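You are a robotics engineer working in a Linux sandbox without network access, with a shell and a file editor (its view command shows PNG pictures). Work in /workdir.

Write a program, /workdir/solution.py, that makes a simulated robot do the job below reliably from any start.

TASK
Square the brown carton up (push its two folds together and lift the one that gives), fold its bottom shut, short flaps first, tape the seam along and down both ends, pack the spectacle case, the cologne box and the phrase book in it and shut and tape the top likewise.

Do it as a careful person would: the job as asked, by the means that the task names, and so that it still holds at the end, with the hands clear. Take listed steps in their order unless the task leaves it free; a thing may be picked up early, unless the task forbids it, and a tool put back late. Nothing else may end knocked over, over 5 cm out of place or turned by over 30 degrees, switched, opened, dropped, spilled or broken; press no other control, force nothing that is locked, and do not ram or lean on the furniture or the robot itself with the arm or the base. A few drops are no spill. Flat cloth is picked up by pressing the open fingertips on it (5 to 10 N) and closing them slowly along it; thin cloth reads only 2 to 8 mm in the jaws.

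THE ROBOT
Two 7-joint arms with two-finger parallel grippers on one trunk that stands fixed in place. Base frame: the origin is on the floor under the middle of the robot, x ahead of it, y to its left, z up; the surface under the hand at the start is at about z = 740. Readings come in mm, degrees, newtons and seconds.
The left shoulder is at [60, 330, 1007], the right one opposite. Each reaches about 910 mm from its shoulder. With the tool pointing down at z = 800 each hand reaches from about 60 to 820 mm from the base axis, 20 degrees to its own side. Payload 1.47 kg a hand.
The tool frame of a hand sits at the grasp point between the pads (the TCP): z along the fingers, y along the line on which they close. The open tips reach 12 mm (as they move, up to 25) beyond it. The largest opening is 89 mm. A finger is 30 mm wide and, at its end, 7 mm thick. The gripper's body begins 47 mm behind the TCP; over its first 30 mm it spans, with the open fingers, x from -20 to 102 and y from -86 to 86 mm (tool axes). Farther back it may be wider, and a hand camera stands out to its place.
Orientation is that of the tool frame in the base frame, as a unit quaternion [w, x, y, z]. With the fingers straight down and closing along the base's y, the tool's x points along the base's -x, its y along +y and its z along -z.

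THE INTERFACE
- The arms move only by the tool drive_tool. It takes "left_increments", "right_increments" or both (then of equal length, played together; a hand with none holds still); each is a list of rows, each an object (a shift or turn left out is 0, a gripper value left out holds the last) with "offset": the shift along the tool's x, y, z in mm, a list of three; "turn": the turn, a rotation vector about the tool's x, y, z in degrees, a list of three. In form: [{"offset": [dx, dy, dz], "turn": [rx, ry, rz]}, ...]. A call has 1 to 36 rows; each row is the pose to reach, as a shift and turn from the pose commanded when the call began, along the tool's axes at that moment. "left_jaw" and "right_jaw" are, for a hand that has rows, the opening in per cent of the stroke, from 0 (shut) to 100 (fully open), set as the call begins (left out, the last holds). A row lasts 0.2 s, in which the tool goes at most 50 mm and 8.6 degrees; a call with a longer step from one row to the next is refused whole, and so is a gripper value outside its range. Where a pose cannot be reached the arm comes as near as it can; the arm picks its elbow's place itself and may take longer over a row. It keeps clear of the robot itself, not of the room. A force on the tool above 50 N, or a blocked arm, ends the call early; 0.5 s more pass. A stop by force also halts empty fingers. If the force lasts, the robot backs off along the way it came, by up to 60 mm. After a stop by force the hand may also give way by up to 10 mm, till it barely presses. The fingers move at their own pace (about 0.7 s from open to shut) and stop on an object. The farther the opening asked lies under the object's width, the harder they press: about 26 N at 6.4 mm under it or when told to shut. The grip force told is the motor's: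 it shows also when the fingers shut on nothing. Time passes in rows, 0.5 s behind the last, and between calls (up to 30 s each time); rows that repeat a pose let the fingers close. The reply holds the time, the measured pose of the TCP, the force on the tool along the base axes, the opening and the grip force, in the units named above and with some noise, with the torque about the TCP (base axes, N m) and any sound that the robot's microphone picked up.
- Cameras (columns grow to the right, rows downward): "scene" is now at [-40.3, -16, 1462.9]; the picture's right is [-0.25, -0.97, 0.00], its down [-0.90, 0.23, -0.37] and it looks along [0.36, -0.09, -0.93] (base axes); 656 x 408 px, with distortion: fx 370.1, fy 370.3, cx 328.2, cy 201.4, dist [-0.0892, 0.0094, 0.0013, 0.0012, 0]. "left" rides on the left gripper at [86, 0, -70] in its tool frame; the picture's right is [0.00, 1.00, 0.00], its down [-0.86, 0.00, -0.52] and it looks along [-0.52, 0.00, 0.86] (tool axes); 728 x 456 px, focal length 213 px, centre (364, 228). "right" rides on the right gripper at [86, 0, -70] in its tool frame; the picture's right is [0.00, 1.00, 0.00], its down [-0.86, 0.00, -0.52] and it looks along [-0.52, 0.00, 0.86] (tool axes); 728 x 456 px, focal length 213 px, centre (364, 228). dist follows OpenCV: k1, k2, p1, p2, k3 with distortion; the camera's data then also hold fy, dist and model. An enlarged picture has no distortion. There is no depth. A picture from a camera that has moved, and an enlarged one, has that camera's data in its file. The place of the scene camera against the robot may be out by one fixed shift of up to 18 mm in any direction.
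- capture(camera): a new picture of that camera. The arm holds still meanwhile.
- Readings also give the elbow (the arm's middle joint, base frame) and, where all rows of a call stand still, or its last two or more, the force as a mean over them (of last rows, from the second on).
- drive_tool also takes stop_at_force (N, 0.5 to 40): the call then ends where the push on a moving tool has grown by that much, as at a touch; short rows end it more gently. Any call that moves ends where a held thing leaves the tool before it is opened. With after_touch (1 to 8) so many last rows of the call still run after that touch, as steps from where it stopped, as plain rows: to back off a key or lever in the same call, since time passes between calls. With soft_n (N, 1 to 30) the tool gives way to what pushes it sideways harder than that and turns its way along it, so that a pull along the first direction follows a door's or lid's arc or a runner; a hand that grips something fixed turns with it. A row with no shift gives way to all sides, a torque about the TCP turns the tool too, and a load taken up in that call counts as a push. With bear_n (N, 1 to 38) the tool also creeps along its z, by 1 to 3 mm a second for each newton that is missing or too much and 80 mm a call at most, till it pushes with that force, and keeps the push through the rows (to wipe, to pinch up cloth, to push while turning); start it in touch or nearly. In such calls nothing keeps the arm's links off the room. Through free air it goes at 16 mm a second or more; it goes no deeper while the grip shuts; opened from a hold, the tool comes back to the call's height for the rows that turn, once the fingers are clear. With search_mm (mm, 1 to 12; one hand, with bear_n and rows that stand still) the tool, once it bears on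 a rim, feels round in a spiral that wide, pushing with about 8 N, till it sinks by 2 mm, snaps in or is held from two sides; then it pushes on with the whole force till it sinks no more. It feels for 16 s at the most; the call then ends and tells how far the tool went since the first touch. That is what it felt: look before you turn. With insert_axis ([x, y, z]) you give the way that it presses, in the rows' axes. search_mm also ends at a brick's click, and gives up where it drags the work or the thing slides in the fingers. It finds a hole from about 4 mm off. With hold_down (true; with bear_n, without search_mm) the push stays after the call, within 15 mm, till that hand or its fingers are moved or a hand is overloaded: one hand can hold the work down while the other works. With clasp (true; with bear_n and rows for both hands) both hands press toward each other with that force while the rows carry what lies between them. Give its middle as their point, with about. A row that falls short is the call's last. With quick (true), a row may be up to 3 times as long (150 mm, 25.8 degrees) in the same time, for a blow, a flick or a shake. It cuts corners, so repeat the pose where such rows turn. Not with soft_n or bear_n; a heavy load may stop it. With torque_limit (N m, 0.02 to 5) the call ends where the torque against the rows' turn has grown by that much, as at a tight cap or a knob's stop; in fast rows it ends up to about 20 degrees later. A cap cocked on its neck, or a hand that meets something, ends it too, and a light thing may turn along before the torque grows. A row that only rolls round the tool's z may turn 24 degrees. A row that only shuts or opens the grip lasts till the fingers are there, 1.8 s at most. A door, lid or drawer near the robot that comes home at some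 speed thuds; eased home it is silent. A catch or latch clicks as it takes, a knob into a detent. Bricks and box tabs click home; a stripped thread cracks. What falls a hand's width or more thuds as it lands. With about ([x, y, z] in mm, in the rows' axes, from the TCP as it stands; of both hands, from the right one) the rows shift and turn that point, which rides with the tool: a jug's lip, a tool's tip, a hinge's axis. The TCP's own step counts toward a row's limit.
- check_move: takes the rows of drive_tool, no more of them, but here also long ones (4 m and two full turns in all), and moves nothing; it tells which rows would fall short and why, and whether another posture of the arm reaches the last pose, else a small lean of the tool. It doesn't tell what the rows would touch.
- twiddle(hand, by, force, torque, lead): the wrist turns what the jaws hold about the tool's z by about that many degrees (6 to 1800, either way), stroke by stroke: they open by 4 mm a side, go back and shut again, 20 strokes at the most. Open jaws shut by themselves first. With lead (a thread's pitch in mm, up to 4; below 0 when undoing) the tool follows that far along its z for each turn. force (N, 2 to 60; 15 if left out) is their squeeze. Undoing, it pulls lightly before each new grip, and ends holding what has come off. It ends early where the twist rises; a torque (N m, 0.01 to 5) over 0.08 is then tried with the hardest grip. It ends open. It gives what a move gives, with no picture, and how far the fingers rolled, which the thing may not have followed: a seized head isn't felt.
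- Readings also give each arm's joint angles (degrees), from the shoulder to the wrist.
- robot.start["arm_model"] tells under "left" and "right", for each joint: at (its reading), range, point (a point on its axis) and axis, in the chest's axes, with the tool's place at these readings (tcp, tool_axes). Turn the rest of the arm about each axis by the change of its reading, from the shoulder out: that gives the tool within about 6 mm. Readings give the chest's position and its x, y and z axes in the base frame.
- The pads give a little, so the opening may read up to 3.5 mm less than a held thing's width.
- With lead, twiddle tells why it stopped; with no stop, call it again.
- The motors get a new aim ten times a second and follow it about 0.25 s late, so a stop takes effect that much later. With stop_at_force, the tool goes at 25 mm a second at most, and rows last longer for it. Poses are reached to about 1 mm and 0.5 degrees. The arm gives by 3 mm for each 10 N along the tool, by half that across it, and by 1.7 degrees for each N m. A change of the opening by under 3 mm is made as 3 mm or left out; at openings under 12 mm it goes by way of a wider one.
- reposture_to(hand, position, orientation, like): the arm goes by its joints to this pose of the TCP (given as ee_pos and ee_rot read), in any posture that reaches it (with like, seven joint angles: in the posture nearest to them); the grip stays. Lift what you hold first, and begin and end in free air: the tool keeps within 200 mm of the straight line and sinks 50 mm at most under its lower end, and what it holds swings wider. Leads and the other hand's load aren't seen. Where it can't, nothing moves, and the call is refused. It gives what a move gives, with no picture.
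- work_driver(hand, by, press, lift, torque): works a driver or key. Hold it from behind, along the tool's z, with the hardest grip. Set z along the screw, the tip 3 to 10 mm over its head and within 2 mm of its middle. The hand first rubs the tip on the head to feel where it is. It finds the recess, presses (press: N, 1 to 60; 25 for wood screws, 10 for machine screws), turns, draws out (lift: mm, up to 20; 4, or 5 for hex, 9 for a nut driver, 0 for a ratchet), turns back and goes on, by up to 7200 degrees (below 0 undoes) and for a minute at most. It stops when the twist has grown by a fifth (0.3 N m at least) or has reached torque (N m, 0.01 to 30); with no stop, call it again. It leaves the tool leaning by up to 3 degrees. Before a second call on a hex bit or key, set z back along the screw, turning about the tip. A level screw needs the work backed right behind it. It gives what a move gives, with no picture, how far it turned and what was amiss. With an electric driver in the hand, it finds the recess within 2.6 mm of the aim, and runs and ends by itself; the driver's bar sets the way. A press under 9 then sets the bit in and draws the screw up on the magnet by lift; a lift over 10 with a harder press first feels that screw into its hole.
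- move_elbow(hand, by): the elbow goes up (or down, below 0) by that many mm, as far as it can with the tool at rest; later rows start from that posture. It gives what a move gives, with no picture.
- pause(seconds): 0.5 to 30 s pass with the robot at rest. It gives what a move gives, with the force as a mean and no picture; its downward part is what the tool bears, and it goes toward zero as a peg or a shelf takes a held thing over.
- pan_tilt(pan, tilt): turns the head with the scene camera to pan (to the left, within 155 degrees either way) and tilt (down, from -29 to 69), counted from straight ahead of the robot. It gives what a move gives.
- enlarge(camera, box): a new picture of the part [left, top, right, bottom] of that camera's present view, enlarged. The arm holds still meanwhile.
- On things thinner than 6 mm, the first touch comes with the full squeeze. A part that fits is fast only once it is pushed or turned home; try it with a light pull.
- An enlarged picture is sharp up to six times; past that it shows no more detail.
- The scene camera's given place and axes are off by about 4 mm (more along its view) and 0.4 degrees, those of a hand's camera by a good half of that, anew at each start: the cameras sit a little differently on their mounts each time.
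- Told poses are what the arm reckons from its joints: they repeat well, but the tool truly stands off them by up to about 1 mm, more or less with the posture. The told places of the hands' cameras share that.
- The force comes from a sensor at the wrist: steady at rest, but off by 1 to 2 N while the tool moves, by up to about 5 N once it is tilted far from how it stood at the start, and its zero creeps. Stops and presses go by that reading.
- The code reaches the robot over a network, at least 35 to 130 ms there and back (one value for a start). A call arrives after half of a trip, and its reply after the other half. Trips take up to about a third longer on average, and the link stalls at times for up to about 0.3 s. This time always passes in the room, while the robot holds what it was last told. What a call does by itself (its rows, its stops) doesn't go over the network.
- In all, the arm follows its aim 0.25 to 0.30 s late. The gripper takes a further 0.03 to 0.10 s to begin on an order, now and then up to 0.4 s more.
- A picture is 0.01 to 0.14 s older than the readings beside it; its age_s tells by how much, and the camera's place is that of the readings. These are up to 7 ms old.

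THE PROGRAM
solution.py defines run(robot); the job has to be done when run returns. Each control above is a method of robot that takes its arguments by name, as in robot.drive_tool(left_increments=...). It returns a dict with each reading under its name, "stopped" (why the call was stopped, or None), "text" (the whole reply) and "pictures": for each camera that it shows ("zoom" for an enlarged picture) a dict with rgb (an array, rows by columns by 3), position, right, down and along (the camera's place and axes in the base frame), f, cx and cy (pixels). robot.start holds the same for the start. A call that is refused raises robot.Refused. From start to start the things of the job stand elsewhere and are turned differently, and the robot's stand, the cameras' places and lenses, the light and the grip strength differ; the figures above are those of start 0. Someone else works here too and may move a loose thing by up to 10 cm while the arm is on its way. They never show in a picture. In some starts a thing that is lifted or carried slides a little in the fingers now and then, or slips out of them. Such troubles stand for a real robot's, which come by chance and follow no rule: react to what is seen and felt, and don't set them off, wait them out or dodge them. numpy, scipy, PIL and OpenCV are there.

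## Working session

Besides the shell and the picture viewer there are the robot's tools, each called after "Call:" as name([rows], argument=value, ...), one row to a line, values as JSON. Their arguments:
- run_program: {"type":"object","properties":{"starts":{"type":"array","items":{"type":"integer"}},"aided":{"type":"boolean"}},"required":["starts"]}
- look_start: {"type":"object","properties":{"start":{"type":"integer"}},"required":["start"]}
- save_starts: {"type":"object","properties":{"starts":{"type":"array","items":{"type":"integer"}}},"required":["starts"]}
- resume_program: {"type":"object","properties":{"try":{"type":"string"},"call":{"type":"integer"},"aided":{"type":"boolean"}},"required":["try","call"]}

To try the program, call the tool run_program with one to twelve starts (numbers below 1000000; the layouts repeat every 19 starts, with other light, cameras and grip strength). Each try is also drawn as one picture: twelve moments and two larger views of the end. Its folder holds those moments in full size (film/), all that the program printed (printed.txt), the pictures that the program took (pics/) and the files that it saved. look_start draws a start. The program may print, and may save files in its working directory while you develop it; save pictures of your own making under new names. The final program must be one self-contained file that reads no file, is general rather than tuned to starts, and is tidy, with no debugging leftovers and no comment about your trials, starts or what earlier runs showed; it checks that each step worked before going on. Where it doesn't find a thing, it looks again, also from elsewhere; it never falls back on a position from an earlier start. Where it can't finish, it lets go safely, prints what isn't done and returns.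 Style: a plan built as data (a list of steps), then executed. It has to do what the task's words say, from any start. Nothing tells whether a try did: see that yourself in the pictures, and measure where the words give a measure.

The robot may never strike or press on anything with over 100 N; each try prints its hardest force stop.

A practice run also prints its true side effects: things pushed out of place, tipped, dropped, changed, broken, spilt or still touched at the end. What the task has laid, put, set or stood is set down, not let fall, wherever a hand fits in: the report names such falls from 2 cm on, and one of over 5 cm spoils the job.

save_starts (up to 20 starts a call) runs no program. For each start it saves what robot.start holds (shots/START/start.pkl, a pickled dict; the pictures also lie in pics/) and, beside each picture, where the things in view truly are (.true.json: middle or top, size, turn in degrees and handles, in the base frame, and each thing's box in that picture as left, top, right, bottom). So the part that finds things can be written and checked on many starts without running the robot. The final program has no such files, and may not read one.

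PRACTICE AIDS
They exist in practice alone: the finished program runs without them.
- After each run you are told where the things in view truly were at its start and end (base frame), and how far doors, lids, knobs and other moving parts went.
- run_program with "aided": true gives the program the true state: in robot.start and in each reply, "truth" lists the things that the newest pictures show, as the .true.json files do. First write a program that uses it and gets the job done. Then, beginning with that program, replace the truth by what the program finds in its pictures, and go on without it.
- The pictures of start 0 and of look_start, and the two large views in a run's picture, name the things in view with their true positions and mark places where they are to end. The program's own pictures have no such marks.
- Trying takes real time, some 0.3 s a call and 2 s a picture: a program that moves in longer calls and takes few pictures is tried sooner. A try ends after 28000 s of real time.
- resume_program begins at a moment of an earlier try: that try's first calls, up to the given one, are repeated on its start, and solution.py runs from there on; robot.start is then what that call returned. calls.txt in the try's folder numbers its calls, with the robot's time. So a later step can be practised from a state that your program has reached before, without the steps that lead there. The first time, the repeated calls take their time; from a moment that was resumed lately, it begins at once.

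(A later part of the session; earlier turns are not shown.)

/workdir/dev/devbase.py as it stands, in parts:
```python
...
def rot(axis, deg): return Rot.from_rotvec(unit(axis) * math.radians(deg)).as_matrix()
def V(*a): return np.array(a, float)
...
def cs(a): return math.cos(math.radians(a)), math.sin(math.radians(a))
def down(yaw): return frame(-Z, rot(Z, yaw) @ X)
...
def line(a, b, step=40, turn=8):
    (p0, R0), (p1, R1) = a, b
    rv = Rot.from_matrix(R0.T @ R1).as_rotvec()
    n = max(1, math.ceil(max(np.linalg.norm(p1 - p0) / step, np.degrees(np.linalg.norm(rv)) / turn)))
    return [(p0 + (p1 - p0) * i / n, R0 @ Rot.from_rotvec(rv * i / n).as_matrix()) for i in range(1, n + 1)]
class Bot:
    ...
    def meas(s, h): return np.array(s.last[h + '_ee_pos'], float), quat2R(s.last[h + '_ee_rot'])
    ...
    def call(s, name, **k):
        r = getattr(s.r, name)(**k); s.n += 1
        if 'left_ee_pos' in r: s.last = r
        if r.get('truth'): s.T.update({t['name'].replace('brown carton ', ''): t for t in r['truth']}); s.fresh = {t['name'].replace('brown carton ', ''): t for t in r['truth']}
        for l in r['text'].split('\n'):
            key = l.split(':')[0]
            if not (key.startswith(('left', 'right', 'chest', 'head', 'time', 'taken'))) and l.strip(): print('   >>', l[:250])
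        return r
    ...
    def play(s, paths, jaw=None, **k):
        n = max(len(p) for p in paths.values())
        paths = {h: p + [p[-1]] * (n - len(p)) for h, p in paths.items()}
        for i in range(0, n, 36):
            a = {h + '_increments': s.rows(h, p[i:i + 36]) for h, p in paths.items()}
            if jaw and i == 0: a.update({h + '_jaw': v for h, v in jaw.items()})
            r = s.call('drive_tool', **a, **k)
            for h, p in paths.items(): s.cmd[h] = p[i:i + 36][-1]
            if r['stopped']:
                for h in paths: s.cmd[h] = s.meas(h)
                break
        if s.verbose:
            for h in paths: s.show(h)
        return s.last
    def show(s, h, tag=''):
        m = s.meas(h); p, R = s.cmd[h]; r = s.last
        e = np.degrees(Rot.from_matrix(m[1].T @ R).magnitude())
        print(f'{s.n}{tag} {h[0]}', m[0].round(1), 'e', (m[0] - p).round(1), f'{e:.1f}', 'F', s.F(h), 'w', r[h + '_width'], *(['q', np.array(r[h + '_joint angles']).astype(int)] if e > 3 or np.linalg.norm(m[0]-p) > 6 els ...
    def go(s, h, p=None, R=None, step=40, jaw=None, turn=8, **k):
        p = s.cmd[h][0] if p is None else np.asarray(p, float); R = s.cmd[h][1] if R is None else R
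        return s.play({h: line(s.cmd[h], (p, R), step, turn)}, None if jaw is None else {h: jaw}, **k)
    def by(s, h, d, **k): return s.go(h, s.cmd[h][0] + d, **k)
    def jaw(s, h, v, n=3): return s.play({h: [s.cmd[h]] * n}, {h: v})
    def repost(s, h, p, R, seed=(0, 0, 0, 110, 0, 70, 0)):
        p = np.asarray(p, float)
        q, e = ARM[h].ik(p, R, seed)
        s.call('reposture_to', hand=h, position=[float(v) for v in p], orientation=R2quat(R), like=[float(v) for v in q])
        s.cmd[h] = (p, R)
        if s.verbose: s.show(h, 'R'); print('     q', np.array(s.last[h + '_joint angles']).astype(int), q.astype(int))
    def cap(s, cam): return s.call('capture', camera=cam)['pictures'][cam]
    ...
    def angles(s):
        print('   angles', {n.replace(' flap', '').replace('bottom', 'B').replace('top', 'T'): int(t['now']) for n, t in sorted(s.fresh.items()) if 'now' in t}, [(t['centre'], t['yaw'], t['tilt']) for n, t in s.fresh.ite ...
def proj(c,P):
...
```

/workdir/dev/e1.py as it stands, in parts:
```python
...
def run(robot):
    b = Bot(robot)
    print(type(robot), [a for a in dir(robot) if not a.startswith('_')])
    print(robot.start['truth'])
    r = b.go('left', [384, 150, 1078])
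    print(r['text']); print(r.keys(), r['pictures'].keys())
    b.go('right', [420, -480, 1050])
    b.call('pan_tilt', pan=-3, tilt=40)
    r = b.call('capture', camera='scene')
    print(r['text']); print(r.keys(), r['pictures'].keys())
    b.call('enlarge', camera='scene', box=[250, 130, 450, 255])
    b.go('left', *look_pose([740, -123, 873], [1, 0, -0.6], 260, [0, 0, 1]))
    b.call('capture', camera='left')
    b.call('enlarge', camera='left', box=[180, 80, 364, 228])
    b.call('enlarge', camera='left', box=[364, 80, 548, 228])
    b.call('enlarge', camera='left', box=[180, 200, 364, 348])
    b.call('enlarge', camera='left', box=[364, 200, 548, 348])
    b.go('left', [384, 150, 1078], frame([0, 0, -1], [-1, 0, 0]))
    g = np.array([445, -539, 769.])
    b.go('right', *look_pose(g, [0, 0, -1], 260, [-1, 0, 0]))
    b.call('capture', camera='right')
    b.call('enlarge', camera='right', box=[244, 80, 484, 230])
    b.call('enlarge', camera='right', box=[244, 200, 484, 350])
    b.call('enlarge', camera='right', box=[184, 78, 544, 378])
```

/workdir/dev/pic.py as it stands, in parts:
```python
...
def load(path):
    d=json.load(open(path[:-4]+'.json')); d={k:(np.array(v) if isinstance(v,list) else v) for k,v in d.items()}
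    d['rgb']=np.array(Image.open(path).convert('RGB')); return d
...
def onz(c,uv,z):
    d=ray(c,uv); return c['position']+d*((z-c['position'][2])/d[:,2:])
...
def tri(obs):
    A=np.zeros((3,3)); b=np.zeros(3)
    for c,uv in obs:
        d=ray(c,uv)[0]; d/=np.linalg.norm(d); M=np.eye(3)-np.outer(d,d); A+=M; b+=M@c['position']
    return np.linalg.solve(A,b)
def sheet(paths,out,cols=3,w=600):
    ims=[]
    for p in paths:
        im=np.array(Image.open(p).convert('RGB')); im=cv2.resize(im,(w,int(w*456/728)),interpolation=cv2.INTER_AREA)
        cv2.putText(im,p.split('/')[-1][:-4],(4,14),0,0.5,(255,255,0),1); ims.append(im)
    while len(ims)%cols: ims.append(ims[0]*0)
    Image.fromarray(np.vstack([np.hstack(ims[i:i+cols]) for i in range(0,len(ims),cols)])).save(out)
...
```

View /tmp/s.png

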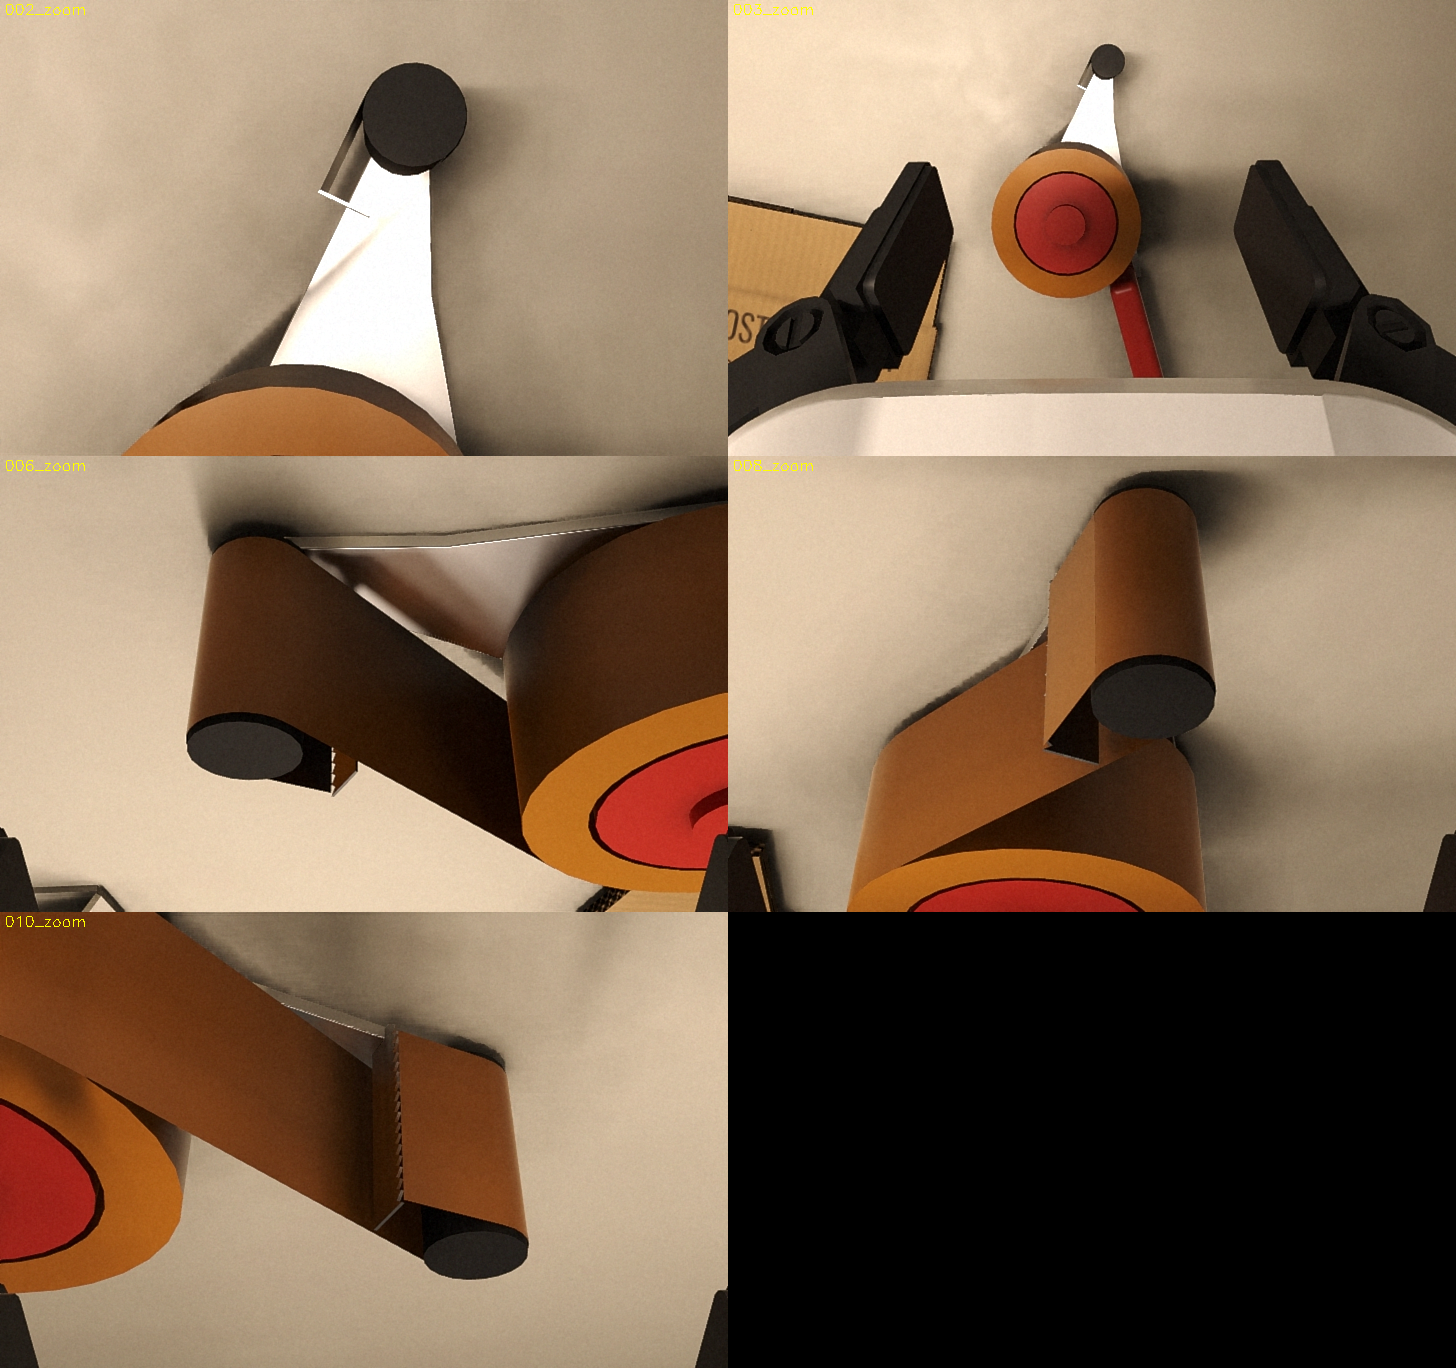

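```bash
cd /workdir; cat > /tmp/t.py <<'EOF'
import sys; sys.path.insert(0,'/workdir/dev')
from pic import *
np.set_printoptions(precision=1,suppress=True,linewidth=150)
L=lambda n: load(f'/workdir/runs/003_start3/pics/{n}_zoom.png')
a,w,s1,s2,s3=[L(n) for n in ['002','003','006','008','010']]
old=load('/workdir/runs/002_start3/pics/018_zoom.png')
rc=tri([(a,(414.5,115)),(s1,(244,750-456)),(s2,(1152-728,702-456)),(s3,(476,1255-912))]); print('roller top',rc)
print('roller r',np.linalg.norm(np.diff(onz(a,[[362,115],[467,115]],rc[2]),axis=0))/2)
bt=tri([(a,(319,191)),(s1,(332,793-456)),(s2,(1046-728,749-456)),(s3,(403,1201-912))]); print('blade tip',bt)
bb=tri([(a,(369,216)),(s2,(1098-728,762-456)),(s3,(376,1229-912))]); print('blade base',bb)
ro=tri([(w,(1066-728,223)),(old,(389,270))]); print('roll',ro)
for z in (793,796): print(z,onz(w,[[992-728,223],[1141-728,223],[1066-728,149],[1066-728,298]],z))
h1=tri([(w,(1122-728,285)),(old,(332,199))]); print('handle start',h1)
for z in (780,784,788): print(z,onz(old,[[278,46],[303,40],[319,204],[345,198]],z))
print('plate',onz(old,[[379,180],[345,184],[318,206]],742),onz(a,[[432,295],[458,450],[272,362],[371,160],[429,172]],742))
EOF
python3 /tmp/t.py
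```

```text
roller top [ 594.9 -552.   794.5]
roller r 12.127752831404443
blade tip [ 577.4 -530.5  793.3]
blade base [ 572.2 -541.7  793.4]
roll [ 477.3 -520.9  785.2]
793 [[ 479.8 -468.7  793. ]
 [ 479.7 -575.5  793. ]
 [ 532.8 -521.9  793. ]
 [ 426.  -521.7  793. ]]
796 [[ 480.8 -469.5  796. ]
 [ 480.7 -575.2  796. ]
 [ 533.2 -522.1  796. ]
 [ 427.6 -521.9  796. ]]
handle start [ 421.6 -564.7  764.6]
780 [[ 304.5 -605.2  780. ]
 [ 300.  -585.8  780. ]
 [ 426.7 -574.   780. ]
 [ 422.1 -553.9  780. ]]
784 [[ 306.8 -604.1  784. ]
 [ 302.3 -585.1  784. ]
 [ 427.  -573.4  784. ]
 [ 422.5 -553.6  784. ]]
788 [[ 309.  -603.1  788. ]
 [ 304.6 -584.3  788. ]
 [ 427.3 -572.9  788. ]
 [ 422.8 -553.4  788. ]]
plate [[ 402.7 -525.7  742. ]
 [ 406.2 -556.   742. ]
 [ 425.7 -580.2  742. ]] [[ 551.5 -558.9  742. ]
 [ 508.9 -565.9  742. ]
 [ 533.1 -514.8  742. ]
 [ 588.7 -542.1  742. ]
 [ 585.3 -558.1  742. ]]
```

```bash
cd /workdir
cat > dev/e3.py <<'EOF'
def run(robot):
    b = Bot(robot)
    c = V(390, -40, 740)
    Lf = c + V(0, 107, 0); Rf = c + V(0, -247, 0); piv = c + V(0, -105, 2)
    TIP = 24
    def tip(p, R): return (p - R[:, 2] * TIP, R)
    RL = rot(X, -30) @ down(0); RR = down(0)
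    b.repost('left', *tip(Lf + V(0, 30, 100), RL)); b.repost('right', *tip(Rf + V(0, -30, 100), RR))
    b.jaw('left', 0); b.jaw('right', 0)
    b.call('pan_tilt', pan=-10, tilt=58)
    b.go('left', *tip(Lf + V(0, 30, 20), RL)); b.go('left', *tip(Lf + V(0, 30, -5), RL), step=2, stop_at_force=3)
    b.by('left', V(0, 0, 2))
    b.go('right', *tip(Rf + V(0, -30, 20), RR)); b.go('right', *tip(Rf + V(0, -30, -5), RR), step=2, stop_at_force=3)
    b.by('right', V(0, 0, 2))
    b.by('left', V(0, -24, 0))
    b.cap('scene'); b.angles(); b.cap('left'); b.cap('right')
    b.by('right', V(0, 40, 0), step=2, stop_at_force=6)
    b.show('left'); b.cap('scene'); b.angles()
    p0 = b.cmd['right'][0].copy()
    for a0, a1 in [(2, 10), (10, 30), (30, 60), (60, 90), (90, 110)]:
        path = []
        for a in np.arange(a0 + 2, a1 + .1, 2):
            co, si = cs(a)
            path.append((p0 + V(0, 140 * (1 - co), 140 * si - 5), RR))
        b.play({'right': path}); b.show('left'); b.cap('scene'); b.angles()
    b.by('right', V(0, -30, 0)); b.cap('scene'); b.angles()
    b.by('right', V(0, -100, 60)); b.cap('scene'); b.angles()
    b.call('pause', seconds=10); b.cap('scene'); b.angles()
EOF
cat dev/devbase.py dev/e3.py > solution.py
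```

```text
(no output)
```

Call:
run_program(starts=[1], aided=true)

```text
start 1: the program ran to its end; ended at 54 s after 33 calls; force stops 0; side effects: none; picture: runs/004_start1/film.png
truly, at the start (base frame, mm): brown carton middle [390.0, -40.0, 742.0], turned -90.0 degrees; spectacle case middle [370.0, 235.0, 757.0], turned -2.0 degrees; brown carton inside top [348.0, -40.0, 813.0], turned -90.0 degrees; cologne box middle [584.0, 142.0, 758.0], turned -100.0 degrees; phrase book middle [579.0, 252.0, 753.0], turned -113.0 degrees; brown carton back top flap middle [474.0, -180.0, 751.0], turned to 0.0 degrees (shut 90.0, open 0.0); brown carton back wall middle [390.0, -180.0, 751.0], turned to 178.0 degrees (shut 90.0, open 0.0); brown carton front top flap middle [474.0, -40.0, 742.0], turned to 0.0 degrees (shut 90.0, open 0.0); brown carton back bottom flap middle [306.0, -180.0, 751.0], turned to 0.0 degrees (shut 90.0, open 0.0); brown carton left top flap middle [470.0, -5.0, 748.0], turned to 0.0 degrees (shut 90.0, open 0.0); brown carton left wall middle [390.0, -5.0, 748.0], turned to 2.0 degrees (shut 90.0, open 0.0); brown carton front bottom flap middle [306.0, -40.0, 742.0], turned to 0.0 degrees (shut 90.0, open 0.0); brown carton left bottom flap middle [310.0, -5.0, 748.0], turned to 0.0 degrees (shut 90.0, open 0.0); carton leaflet middle [759.0, -110.0, 873.0], turned -90.0 degrees; red tape gun middle [464.0, -446.0, 769.0], turned 10.0 degrees; grey paperback book middle [730.0, 470.0, 1055.0], turned -84.0 degrees
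truly, at the end (base frame, mm): brown carton middle [390.0, -33.0, 742.0], turned -90.0 degrees; spectacle case middle [370.0, 235.0, 757.0], turned -2.0 degrees; brown carton inside top [348.0, -33.0, 813.0], turned -90.0 degrees; cologne box middle [584.0, 142.0, 758.0], turned -100.0 degrees; brown carton left wall middle [390.0, 2.0, 748.0], turned to 2.0 degrees (shut 90.0, open 0.0); brown carton left bottom flap middle [310.0, 2.0, 748.0], turned to 0.0 degrees (shut 90.0, open 0.0); brown carton left top flap middle [470.0, 2.0, 748.0], turned to 0.0 degrees (shut 90.0, open 0.0); brown carton front bottom flap middle [306.0, -33.0, 742.0], turned to 0.0 degrees (shut 90.0, open 0.0); brown carton front top flap middle [474.0, -34.0, 742.0], turned to 0.0 degrees (shut 90.0, open 0.0); brown carton back wall middle [390.0, -173.0, 751.0], turned to 178.0 degrees (shut 90.0, open 0.0); brown carton back bottom flap middle [306.0, -173.0, 751.0], turned to 0.0 degrees (shut 90.0, open 0.0); brown carton back top flap middle [474.0, -173.0, 751.0], turned to 0.0 degrees (shut 90.0, open 0.0); red tape gun middle [464.0, -446.0, 769.0], turned 10.0 degrees; carton leaflet middle [759.0, -110.0, 873.0], turned -90.0 degrees
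truly, parts that move: brown carton back top flap turns from 90 (shut) to 0 (open) degrees: 0 at the start, 0 to 0 on the way, 0 at the end; brown carton back wall turns from 90 (shut) to 0 (open) degrees: 178 at the start, 178 to 178 on the way, 178 at the end; brown carton front top flap turns from 90 (shut) to 0 (open) degrees: 0 at the start, 0 to 0 on the way, 0 at the end; brown carton back bottom flap turns from 90 (shut) to 0 (open) degrees: 0 at the start, 0 to 0 on the way, 0 at the end; brown carton left top flap turns from 90 (shut) to 0 (open) degrees: 0 at the start, 0 to 0 on the way, 0 at the end; brown carton left wall turns from 90 (shut) to 0 (open) degrees: 2 at the start, 2 to 2 on the way, 2 at the end; brown carton front bottom flap turns from 90 (shut) to 0 (open) degrees: 0 at the start, 0 to 0 on the way, 0 at the end; brown carton left bottom flap turns from 90 (shut) to 0 (open) degrees: 0 at the start, 0 to 0 on the way, 0 at the end
: 0, 'left wall': 2, 'right T': 0, 'right wall': 2} [([390.0, -32.0, 742.0], -90.0, 0)]
18 r [ 390.3 -287.9  785.5] e [ 0.6 -0.1 -0. ] 0.6 F [-0.1  0.4  0.3] w 0.0
18 l [390.5  87.8 765.3] e [0.5 2.6 0. ] 0.3 F [0.  0.  0.8] w 0.0
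   angles {'back B': 0, 'back T': 0, 'back wall': 178, 'front B': 0, 'front T': 0, 'left B': 0, 'left T': 0, 'left wall': 2, 'right T': 0, 'right wall': 2} [([390.0, -33.0, 742.0], -90.0, 0)]
20 r [ 390.1 -271.8  831.7] e [ 0.4 -0.7  0.5] 0.6 F [-0.4  0.2 -0.1] w 0.0
20 l [390.5  87.9 765.3] e [0.5 2.7 0. ] 0.3 F [-0.1  0.   0.7] w 0.0
   angles {'back B': 0, 'back T': 0, 'back wall': 178, 'front B': 0, 'front T': 0, 'left B': 0, 'left T': 0, 'left wall': 2, 'right T': 0, 'right wall': 2} [([390.0, -33.0, 742.0], -90.0, 0)]
22 r [ 389.  -220.6  883. ] e [-0.7 -0.7  0.6] 0.6 F [ 0.   0.3 -0.1] w 0.0
22 l [390.5  87.9 765.3] e [0.5 2.7 0. ] 0.3 F [-0.1  0.1  0.7] w 0.0
   angles {'back B': 0, 'back T': 0, 'back wall': 178, 'front B': 0, 'front T': 0, 'left B': 0, 'left T': 0, 'left wall': 2, 'right T': 0, 'right wall': 2} [([390.0, -33.0, 742.0], -90.0, 0)]
24 r [ 388.8 -150.3  901.6] e [-0.9 -0.4  0.4] 0.6 F [ 0.  -0.2 -0.4] w 0.0
24 l [390.5  87.9 765.3] e [0.5 2.7 0. ] 0.3 F [-0.1  0.1  0.7] w 0.0
   angles {'back B': 0, 'back T': 0, 'back wall': 178, 'front B': 0, 'front T': 0, 'left B': 0, 'left T': 0, 'left wall': 2, 'right T': 0, 'right wall': 2} [([390.0, -33.0, 742.0], -90.0, 0)]
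26 r [ 388.6 -102.7  893.2] e [-1.1 -0.7  0.4] 0.5 F [0.1 0.4 0.2] w 0.0
26 l [390.5  87.9 765.3] e [0.5 2.7 0. ] 0.3 F [-0.1  0.   0.7] w 0.0
   angles {'back B': 0, 'back T': 0, 'back wall': 178, 'front B': 0, 'front T': 0, 'left B': 0, 'left T': 0, 'left wall': 2, 'right T': 0, 'right wall': 2} [([390.0, -33.0, 742.0], -90.0, 0)]
28 r [ 388.5 -133.   893.2] e [-1.2 -1.   0.4] 0.6 F [-0.1 -0.1 -0.2] w 0.0
   angles {'back B': 0, 'back T': 0, 'back wall': 178, 'front B': 0, 'front T': 0, 'left B': 0, 'left T': 0, 'left wall': 2, 'right T': 0, 'right wall': 2} [([390.0, -33.0, 742.0], -90.0, 0)]
30 r [ 389.5 -233.5  953.6] e [-0.2 -1.5  0.8] 0.7 F [ 0.5 -0.1  0. ] w 0.0
   angles {'back B': 0, 'back T': 0, 'back wall': 178, 'front B': 0, 'front T': 0, 'left B': 0, 'left T': 0, 'left wall': 2, 'right T': 0, 'right wall': 2} [([390.0, -33.0, 742.0], -90.0, 0)]
   angles {'back B': 0, 'back T': 0, 'back wall': 178, 'front B': 0, 'front T': 0, 'left B': 0, 'left T': 0, 'left wall': 2, 'right T': 0, 'right wall': 2} [([390.0, -33.0, 742.0], -90.0, 0)]
```

```bash
cd /workdir; python3 dev/pic.py 4 4 450; cat runs/004*/printed.txt | head -30 | cut -c1-200
```

```text
12 ['016_scene', '017_left', '018_right', '020_scene', '022_scene', '024_scene', '026_scene', '028_scene', '030_scene', '032_scene', '034_scene', '037_scene']
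1R l [390.6 109.1 860.6] e [ 0.6  0.1 -0.2] 0.3 F [0.  0.1 0.8] w 88.7
     q [ 17  -8   6 149  51  37 -17] [ 17  -8   6 149  51  37 -17]
2R r [ 389.2 -317.4  863.9] e [-0.8 -0.4 -0.1] 0.2 F [-0.3  0.4 -0.3] w 88.7
     q [  1 -18   0 153   0  44   2] [  1 -17   1 153   0  44   1]
3 l [390.5 108.8 861. ] e [ 0.5 -0.2  0.2] 0.2 F [0.  0.1 0.8] w 0.0
4 r [ 389.6 -317.2  864.2] e [-0.4 -0.2  0.2] 0.2 F [-0.2  0.5 -0.2] w 0.0
6 l [390.6 108.5 780.6] e [ 0.6 -0.5 -0.2] 0.4 F [-0.2  0.1  0.6] w 0.0
   >> stopped in row 11 (left hand): the force on the tool changed by as much as was asked; the commanded pose now lies on the row's line, as far along as the tool got
7 l [390.  109.2 763.3] e [0. 0. 0.] 0.0 F [-0.1  0.2  1.4] w 0.0
8 l [390.3 109.3 765.3] e [0.3 0.1 0. ] 0.0 F [-0.3  0.1  0.7] w 0.0
9 r [ 388.9 -317.7  783.4] e [-1.1 -0.7 -0.6] 0.2 F [0.  0.  0.2] w 0.0
   >> stopped in row 12 (right hand): the force on the tool changed by as much as was asked; the commanded pose now lies on the row's line, as far along as the tool got
10 r [ 389.8 -317.1  764.4] e [0. 0. 0.] 0.0 F [0.  0.5 0.2] w 0.0
11 r [ 389.9 -317.2  766.7] e [ 0.1 -0.1  0.3] 0.0 F [0.2 0.1 0. ] w 0.0
12 l [389.8  85.6 764.9] e [-0.2  0.4 -0.4] 0.2 F [ 0.2 -0.1  0.6] w 0.0
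   angles {'back B': 0, 'back T': 0, 'back wall': 178, 'front B': 0, 'front T': 0, 'left B': 0, 'left T': 0, 'left wall': 2} [([390.0, -40.0, 742.0], -90.0, 0)]
   >> stopped in row 17 (right hand): the force on the tool changed by as much as was asked; the commanded pose now lies on the row's line, as far along as the tool got
16 r [ 389.7 -289.9  766.2] e [0. 0. 0.] 0.0 F [-0.2 -0.3 -0.3] w 0.0
16 l [390.6  88.2 765.6] e [0.6 3.  0.3] 0.3 F [0.  1.2 1.4] w 0.0
   angles {'back B': 0, 'back T': 0, 'back wall': 178, 'front B': 0, 'front T': 0, 'left B': 0, 'left T': 0, 'left wall': 2, 'right T': 0, 'right wall': 2} [([390.0, -32.0, 742.0], -90.0, 0)]
18 r [ 390.3 -287.9  785.5] e [ 0.6 -0.1 -0. ] 0.6 F [-0.1  0.4  0.3] w 0.0
18 l [390.5  87.8 765.3] e [0.5 2.6 0. ] 0.3 F [0.  0.  0.8] w 0.0
   angles {'back B': 0, 'back T': 0, 'back wall': 178, 'front B': 0, 'front T': 0, 'left B': 0, 'left T': 0, 'left wall': 2, 'right T': 0, 'right wall': 2} [([390.0, -33.0, 742.0], -90.0, 0)]
20 r [ 390.1 -271.8  831.7] e [ 0.4 -0.7  0.5] 0.6 F [-0.4  0.2 -0.1] w 0.0
20 l [390.5  87.9 765.3] e [0.5 2.7 0. ] 0.3 F [-0.1  0.   0.7] w 0.0
   angles {'back B': 0, 'back T': 0, 'back wall': 178, 'front B': 0, 'front T': 0, 'left B': 0, 'left T': 0, 'left wall': 2, 'right T': 0, 'right wall': 2} [([390.0, -33.0, 742.0], -90.0, 0)]
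22 r [ 389.  -220.6  883. ] e [-0.7 -0.7  0.6] 0.6 F [ 0.   0.3 -0.1] w 0.0
22 l [390.5  87.9 765.3] e [0.5 2.7 0. ] 0.3 F [-0.1  0.1  0.7] w 0.0
   angles {'back B': 0, 'back T': 0, 'back wall': 178, 'front B': 0, 'front T': 0, 'left B': 0, 'left T': 0, 'left wall': 2, 'right T': 0, 'right wall': 2} [([390.0, -33.0, 742.0], -90.0, 0)]
24 r [ 388.8 -150.3  901.6] e [-0.9 -0.4  0.4] 0.6 F [ 0.  -0.2 -0.4] w 0.0
```

View /tmp/s.png

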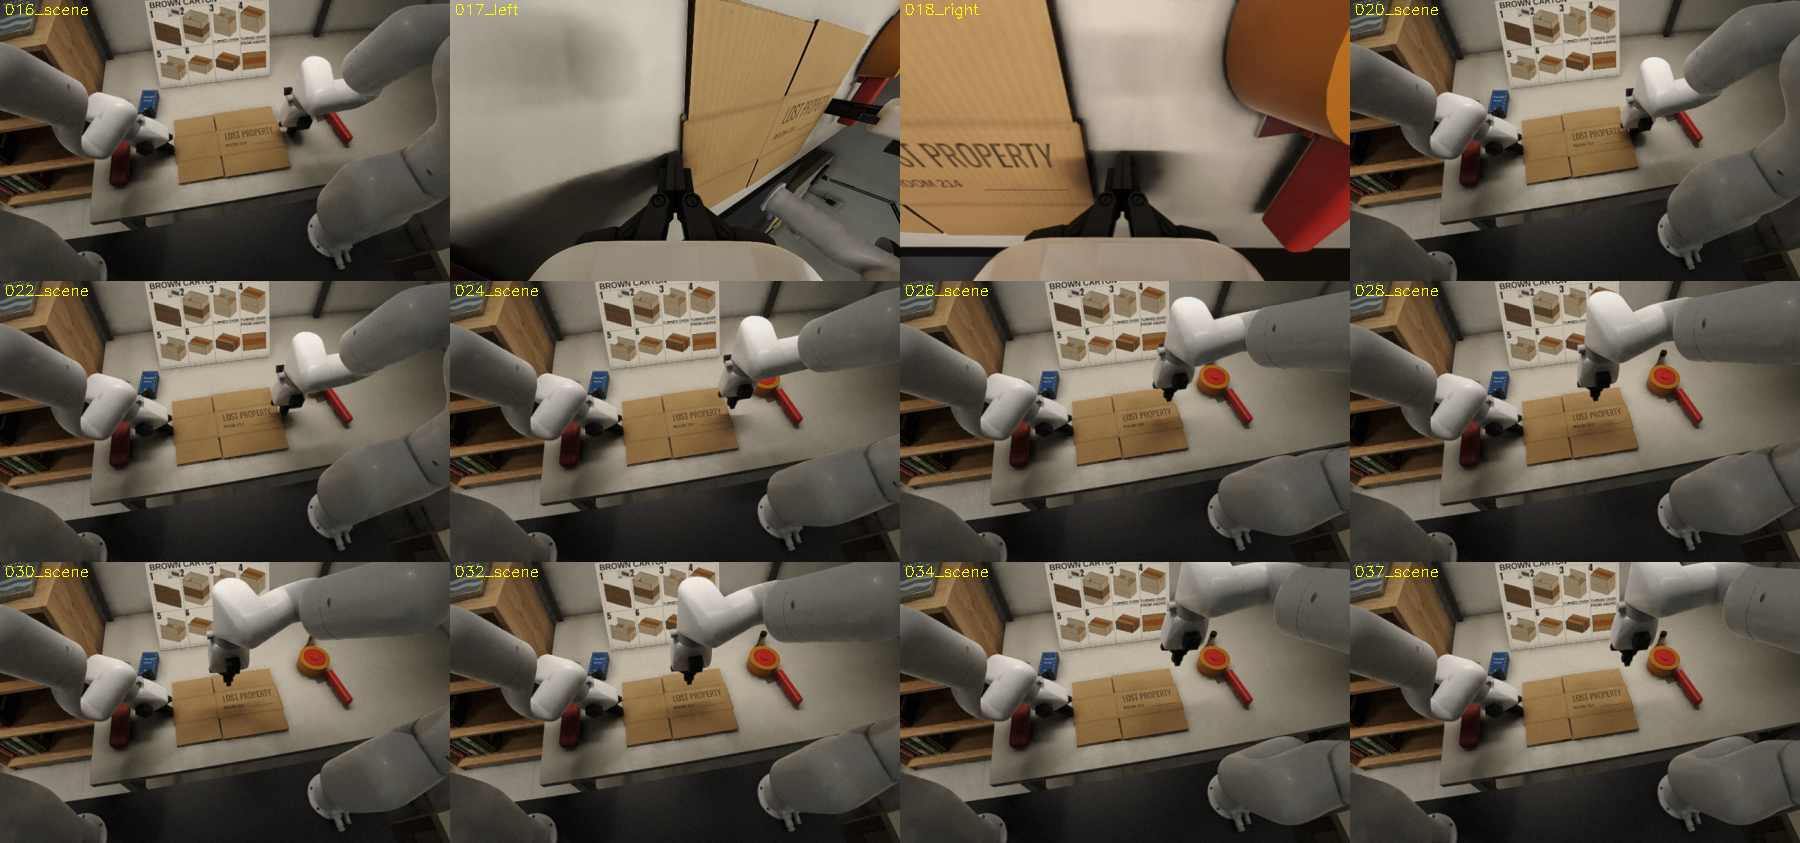

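```bash
cd /workdir; python3 - <<'EOF'
s=open('dev/devbase.py').read()
s=s.replace("np.set_printoptions(","_log = open('log.txt', 'w')\nimport builtins\ndef print(*a): builtins.print(*a, file=_log, flush=True)\nnp.set_printoptions(",1)
s=s.replace("""                for h in paths: s.cmd[h] = s.meas(h)
                break""","""                for h in s.cmd: s.cmd[h] = s.meas(h)
                break""")
s=s.replace("print('   >>', l[:250])","print('   >>', l[:60] if 'as was asked' in l else l[:250]) if 'cy of its own' not in l else 0")
s=s.replace("""        print('   angles', {n.replace(' flap', '').replace('bottom', 'B').replace('top', 'T'): int(t['now']) for n, t in sorted(s.fresh.items()) if 'now' in t}, [(t['centre'], t['yaw'], t['tilt']) for n, t in s.fresh.items() if n == 'brown carton'])""",
"""        g = lambda n: str(int(s.fresh[n]['now'])) if n in s.fresh else '?'
        print('   wall', g('left wall'), g('right wall'), '| B lrfb', *[g(w + ' bottom flap') for w in ('left', 'right', 'front', 'back')], '| T', *[g(w + ' top flap') for w in ('left', 'right', 'front', 'back')], *[(t['centre'], t['yaw'], t['tilt']) for n, t in s.fresh.items() if n == 'brown carton'])
    def see(s, cam='scene'): s.cap(cam); s.angles()""")
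open('dev/devbase.py','w').write(s)
EOF
cat > dev/e3.py <<'EOF'
def run(robot):
    b = Bot(robot)
    RR = down(0)
    b.by('right', V(0, 5, 0), step=1); b.show('left'); b.see()
    p0 = b.cmd['right'][0].copy()
    for a0, a1 in [(2, 10), (10, 30), (30, 60), (60, 90), (90, 110)]:
        path = []
        for a in np.arange(a0 + 2, a1 + .1, 2):
            co, si = cs(a)
            path.append((p0 + V(0, 140 * (1 - co), 140 * si - 5), RR))
        b.play({'right': path}); b.show('left'); b.see()
    b.by('right', V(0, -30, 0)); b.see()
    b.by('right', V(0, -100, 60)); b.see()
    b.call('pause', seconds=10); b.see()
EOF
cat dev/devbase.py dev/e3.py > solution.py
cat > dev/r <<'EOF'
#!/bin/bash
# r [cols w sel...] : log + sheet of newest run
cd /workdir; d=$(ls -d runs/* | tail -1); n=$(basename $d | cut -d_ -f1); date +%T; echo $d
f=$(find $d -name log.txt | head -1); cat $f | cut -c1-220
[ $# -gt 0 ] && python3 dev/pic.py $((10#$n)) "$@" >/dev/null
true
EOF
chmod +x dev/r
```

```text
(no output)
```

Call:
resume_program(try="004_start1", call=16, aided=true)

```text
start 1: the program crashed; ended at 37 s after 11 calls; force stops 1, the hardest at 51 N; side effects: none; picture: runs/005_start1/film.png
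truly, at the start (base frame, mm): brown carton middle [390.0, -40.0, 742.0], turned -90.0 degrees; spectacle case middle [370.0, 235.0, 757.0], turned -2.0 degrees; brown carton inside top [348.0, -40.0, 813.0], turned -90.0 degrees; cologne box middle [584.0, 142.0, 758.0], turned -100.0 degrees; phrase book middle [579.0, 252.0, 753.0], turned -113.0 degrees; brown carton back top flap middle [474.0, -180.0, 751.0], turned to 0.0 degrees (shut 90.0, open 0.0); brown carton back wall middle [390.0, -180.0, 751.0], turned to 178.0 degrees (shut 90.0, open 0.0); brown carton front top flap middle [474.0, -40.0, 742.0], turned to 0.0 degrees (shut 90.0, open 0.0); brown carton back bottom flap middle [306.0, -180.0, 751.0], turned to 0.0 degrees (shut 90.0, open 0.0); brown carton left top flap middle [470.0, -5.0, 748.0], turned to 0.0 degrees (shut 90.0, open 0.0); brown carton left wall middle [390.0, -5.0, 748.0], turned to 2.0 degrees (shut 90.0, open 0.0); brown carton front bottom flap middle [306.0, -40.0, 742.0], turned to 0.0 degrees (shut 90.0, open 0.0); brown carton left bottom flap middle [310.0, -5.0, 748.0], turned to 0.0 degrees (shut 90.0, open 0.0); carton leaflet middle [759.0, -110.0, 873.0], turned -90.0 degrees; red tape gun middle [464.0, -446.0, 769.0], turned 10.0 degrees; grey paperback book middle [730.0, 470.0, 1055.0], turned -84.0 degrees
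truly, at the end (base frame, mm): brown carton middle [394.0, 5.0, 742.0], turned -90.0 degrees; spectacle case middle [370.0, 235.0, 757.0], turned -2.0 degrees; brown carton inside top [352.0, 5.0, 813.0], turned -90.0 degrees; cologne box middle [584.0, 142.0, 758.0], turned -100.0 degrees; phrase book middle [579.0, 252.0, 753.0], turned -113.0 degrees; brown carton left wall middle [394.0, 40.0, 748.0], turned to 2.0 degrees (shut 90.0, open 0.0); brown carton left top flap middle [474.0, 40.0, 748.0], turned to 0.2 degrees (shut 90.0, open 0.0); brown carton left bottom flap middle [314.0, 41.0, 748.0], turned to 0.2 degrees (shut 90.0, open 0.0); brown carton front top flap middle [478.0, 5.0, 742.0], turned to 0.1 degrees (shut 90.0, open 0.0); brown carton front bottom flap middle [310.0, 5.0, 742.0], turned to 0.0 degrees (shut 90.0, open 0.0); brown carton back wall middle [394.0, -135.0, 751.0], turned to 178.0 degrees (shut 90.0, open 0.0); brown carton back top flap middle [478.0, -135.0, 750.0], turned to 0.3 degrees (shut 90.0, open 0.0); brown carton back bottom flap middle [310.0, -134.0, 750.0], turned to 0.3 degrees (shut 90.0, open 0.0); red tape gun middle [464.0, -446.0, 769.0], turned 10.0 degrees; carton leaflet middle [759.0, -110.0, 873.0], turned -90.0 degrees
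truly, parts that move: brown carton back top flap turns from 90 (shut) to 0 (open) degrees: 0 at the start, 0 to 0.3 on the way, 0.3 at the end; brown carton back wall turns from 90 (shut) to 0 (open) degrees: 178 at the start, 177.9 to 178 on the way, 178 at the end; brown carton front top flap turns from 90 (shut) to 0 (open) degrees: 0 at the start, 0 to 0.1 on the way, 0.1 at the end; brown carton back bottom flap turns from 90 (shut) to 0 (open) degrees: 0 at the start, 0 to 0.3 on the way, 0.3 at the end; brown carton left top flap turns from 90 (shut) to 0 (open) degrees: 0 at the start, 0 to 0.2 on the way, 0.2 at the end; brown carton left wall turns from 90 (shut) to 0 (open) degrees: 2 at the start, 2 to 2.1 on the way, 2 at the end; brown carton front bottom flap turns from 90 (shut) to 0 (open) degrees: 0 at the start, 0 to 0 on the way, 0 at the end; brown carton left bottom flap turns from 90 (shut) to 0 (open) degrees: 0 at the start, 0 to 0.2 on the way, 0.2 at the end
Traceback (most recent call last):
  File "solution.py", line 142, in run
    b.play({'right': path}); b.show('left'); b.see()
    ~~~~~~^^^^^^^^^^^^^^^^^
  File "solution.py", line 93, in play
    r = s.call('drive_tool', **a, **k)
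  File "solution.py", line 77, in call
    r = getattr(s.r, name)(**k); s.n += 1
Refused: row 1 steps farther than a row can; nothing moved
```

```bash
cd /workdir; dev/r 3 450
```

```text
20:21:23
runs/005_start1
1 r [ 389.5 -287.2  766.3] e [-0.2 -2.2  0. ] 0.2 F [-0.4 -4.8  0.6] w 0.0
1 l [390.8  89.9 765.4] e [ 0.   1.6 -0.3] 0.2 F [-0.1  4.6  1.7] w 0.0
   wall 2 ? | B lrfb 0 ? 0 0 | T 0 ? 0 0 ([391.0, -30.0, 742.0], -90.0, 0)
3 r [ 390.1 -285.3  785.5] e [ 0.4 -2.4 -0.1] 0.3 F [-0.1 -6.1  0. ] w 0.0
3 l [391.2  89.9 766.5] e [0.4 1.6 0.8] 0.2 F [-0.2  5.   3.7] w 0.0
   wall 2 ? | B lrfb 0 ? 0 0 | T 0 ? 0 0 ([391.0, -28.0, 748.0], -90.0, 3)
5 r [ 390.  -272.4  832.5] e [ 0.3 -6.2  1.2] 0.5 F [  0.5 -16.3   2.9] w 0.0 q [  5 -12   4 154   1  37   9]
5 l [392.3  93.7 768. ] e [1.5 5.4 2.3] 0.5 F [-0.7 12.3  8.5] w 0.0 q [ 20  10   8 146  71  25 -36]
   wall 2 ? | B lrfb 0 ? 0 0 | T 0 ? 0 0 ([391.0, -21.0, 762.0], -90.0, 11)
7 r [ 392.4 -233.3  889.5] e [  2.7 -18.3   7. ] 1.4 F [  0.6 -45.4  16.5] w 0.0 q [  8 -17   8 148   2  49  15]
7 l [395.7 102.9 773.5] e [ 4.9 14.6  7.8] 1.4 F [-0.9 30.6 23.1] w 0.0 q [ 20   8   7 146  69  25 -34]
   wall 2 ? | B lrfb 0 ? 0 0 | T 0 ? 0 0 ([394.0, 5.0, 779.0], -90.0, 21)
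   >> stops so far: 1, the hardest at 51 N
   >> stopped in row 2 (right hand): the force on the tool passed its limit at 51 N (the readings are from after the stop); the commanded pose is now the measured one
9 r [ 393.3 -231.8  889.6] e [0. 0. 0.] 0.0 F [0.2 0.3 0.5] w 0.0
9 l [395.8 102.7 773.4] e [0. 0. 0.] 0.0 F [-0.3  0.5  0.9] w 0.0
   wall 2 ? | B lrfb 0 ? 0 0 | T 0 ? 0 0 ([394.0, 5.0, 742.0], -90.0, 0)
```

View /tmp/s.png

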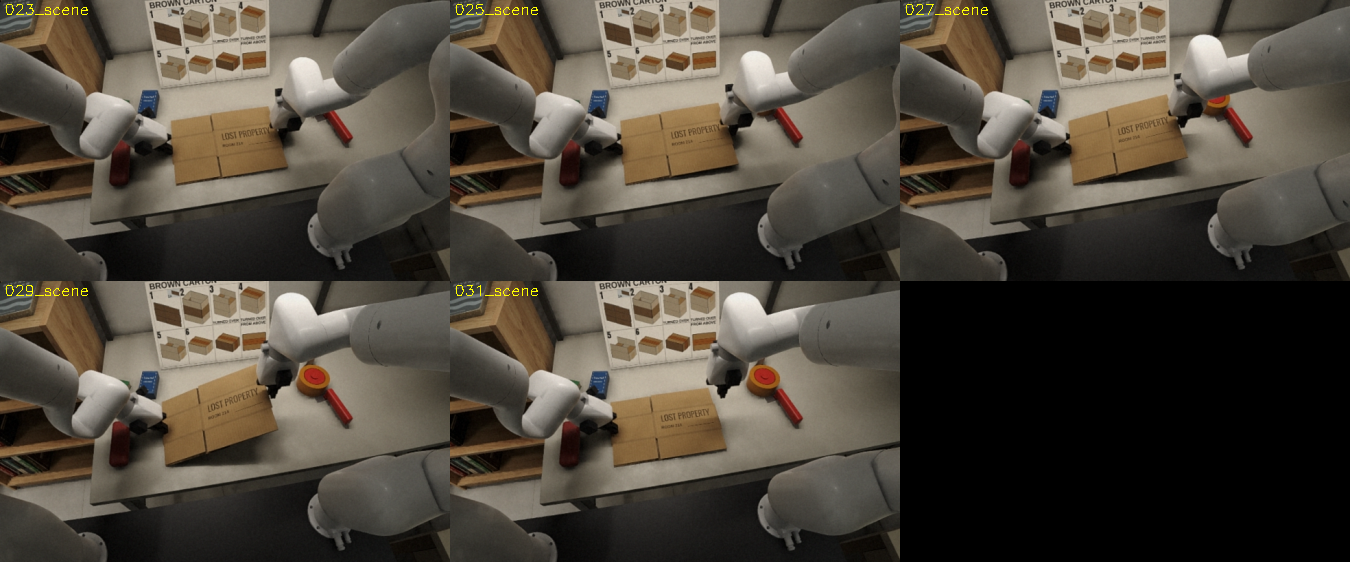

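```bash
cd /workdir; cat > dev/e3.py <<'EOF'
def run(robot):
    b = Bot(robot)
    c = V(390, -40, 740)
    Lf = c + V(0, 107, 0); Rf = c + V(0, -247, 0)
    TIP = 24
    def tip(p, R): return (p - R[:, 2] * TIP, R)
    RL = down(0); RR = down(0)
    b.repost('left', *tip(Lf + V(0, 20, 100), RL)); b.repost('right', *tip(Rf + V(0, -20, 100), RR))
    b.play({h: [b.cmd[h]] * 2 for h in b.cmd}, {'left': 0, 'right': 0})
    b.call('pan_tilt', pan=-10, tilt=58)
    b.play({'left': line(b.cmd['left'], tip(Lf + V(0, 10, 2), RL), 15), 'right': line(b.cmd['right'], tip(Rf + V(0, -10, 2), RR), 15)})
    def clasp(dl, dr, n, f):
        b.play({h: [(b.cmd[h][0] + d * (i + 1) / n, b.cmd[h][1]) for i in range(n)] for h, d in (('left', dl), ('right', dr))}, clasp=True, bear_n=f)
        for h in b.cmd:
            F = b.F(h); b.cmd[h] = (b.meas(h)[0] - F * V(.35, .35, .35), b.cmd[h][1])
        b.see()
    clasp(V(0,0,0), V(0,0,0), 10, 15)
    clasp(V(0,0,15), V(0,0,0), 10, 15)
    clasp(V(0,0,20), V(0,0,0), 10, 15)
    clasp(V(0,0,20), V(0,0,0), 10, 15)
    clasp(V(0,0,0), V(0,0,0), 10, 25)
    clasp(V(0,0,0), V(0,0,0), 10, 15)
EOF
cat dev/devbase.py dev/e3.py > solution.py
```

```text
(no output)
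```

Call:
run_program(starts=[1], aided=true)

```text
start 1: the program ran to its end; ended at 29 s after 17 calls; force stops 0; side effects: lost carton is still touched; lost carton left is still touched; lost carton back is still touched; picture: runs/006_start1/film.png
truly, at the start (base frame, mm): brown carton middle [390.0, -40.0, 742.0], turned -90.0 degrees; spectacle case middle [370.0, 235.0, 757.0], turned -2.0 degrees; brown carton inside top [348.0, -40.0, 813.0], turned -90.0 degrees; cologne box middle [584.0, 142.0, 758.0], turned -100.0 degrees; phrase book middle [579.0, 252.0, 753.0], turned -113.0 degrees; brown carton back top flap middle [474.0, -180.0, 751.0], turned to 0.0 degrees (shut 90.0, open 0.0); brown carton back wall middle [390.0, -180.0, 751.0], turned to 178.0 degrees (shut 90.0, open 0.0); brown carton front top flap middle [474.0, -40.0, 742.0], turned to 0.0 degrees (shut 90.0, open 0.0); brown carton back bottom flap middle [306.0, -180.0, 751.0], turned to 0.0 degrees (shut 90.0, open 0.0); brown carton left top flap middle [470.0, -5.0, 748.0], turned to 0.0 degrees (shut 90.0, open 0.0); brown carton left wall middle [390.0, -5.0, 748.0], turned to 2.0 degrees (shut 90.0, open 0.0); brown carton front bottom flap middle [306.0, -40.0, 742.0], turned to 0.0 degrees (shut 90.0, open 0.0); brown carton left bottom flap middle [310.0, -5.0, 748.0], turned to 0.0 degrees (shut 90.0, open 0.0); carton leaflet middle [759.0, -110.0, 873.0], turned -90.0 degrees; red tape gun middle [464.0, -446.0, 769.0], turned 10.0 degrees; grey paperback book middle [730.0, 470.0, 1055.0], turned -84.0 degrees
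truly, at the end (base frame, mm): brown carton middle [389.0, -34.0, 777.0], turned -90.0 degrees; spectacle case middle [370.0, 235.0, 757.0], turned -2.0 degrees; brown carton inside top [348.0, -44.0, 849.0], turned -90.0 degrees; cologne box middle [584.0, 142.0, 758.0], turned -100.0 degrees; phrase book middle [579.0, 252.0, 753.0], turned -113.0 degrees; brown carton left wall middle [389.0, 0.0, 789.0], turned to 2.1 degrees (shut 90.0, open 0.0); brown carton left top flap middle [469.0, 0.0, 789.0], turned to 0.0 degrees (shut 90.0, open 0.0); brown carton left bottom flap middle [309.0, 0.0, 790.0], turned to 0.0 degrees (shut 90.0, open 0.0); brown carton right top flap middle [469.0, -207.0, 753.0], turned to -0.0 degrees (shut 90.0, open 0.0); brown carton back wall middle [389.0, -173.0, 765.0], turned to 177.9 degrees (shut 90.0, open 0.0); brown carton front top flap middle [473.0, -34.0, 777.0], turned to 0.0 degrees (shut 90.0, open 0.0); brown carton front bottom flap middle [305.0, -34.0, 778.0], turned to 0.0 degrees (shut 90.0, open 0.0); brown carton back bottom flap middle [305.0, -173.0, 766.0], turned to 0.0 degrees (shut 90.0, open 0.0); brown carton back top flap middle [473.0, -174.0, 765.0], turned to 0.0 degrees (shut 90.0, open 0.0); red tape gun middle [464.0, -446.0, 769.0], turned 10.0 degrees; carton leaflet middle [759.0, -110.0, 873.0], turned -90.0 degrees
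truly, parts that move: brown carton back top flap turns from 90 (shut) to 0 (open) degrees: 0 at the start, 0 to 0 on the way, 0 at the end; brown carton back wall turns from 90 (shut) to 0 (open) degrees: 178 at the start, 177.9 to 178 on the way, 177.9 at the end; brown carton front top flap turns from 90 (shut) to 0 (open) degrees: 0 at the start, 0 to 0 on the way, 0 at the end; brown carton back bottom flap turns from 90 (shut) to 0 (open) degrees: 0 at the start, 0 to 0 on the way, 0 at the end; brown carton left top flap turns from 90 (shut) to 0 (open) degrees: 0 at the start, 0 to 0 on the way, 0 at the end; brown carton left wall turns from 90 (shut) to 0 (open) degrees: 2 at the start, 2 to 2.1 on the way, 2.1 at the end; brown carton front bottom flap turns from 90 (shut) to 0 (open) degrees: 0 at the start, 0 to 0 on the way, 0 at the end; brown carton left bottom flap turns from 90 (shut) to 0 (open) degrees: 0 at the start, 0 to 0 on the way, 0 at the end
```

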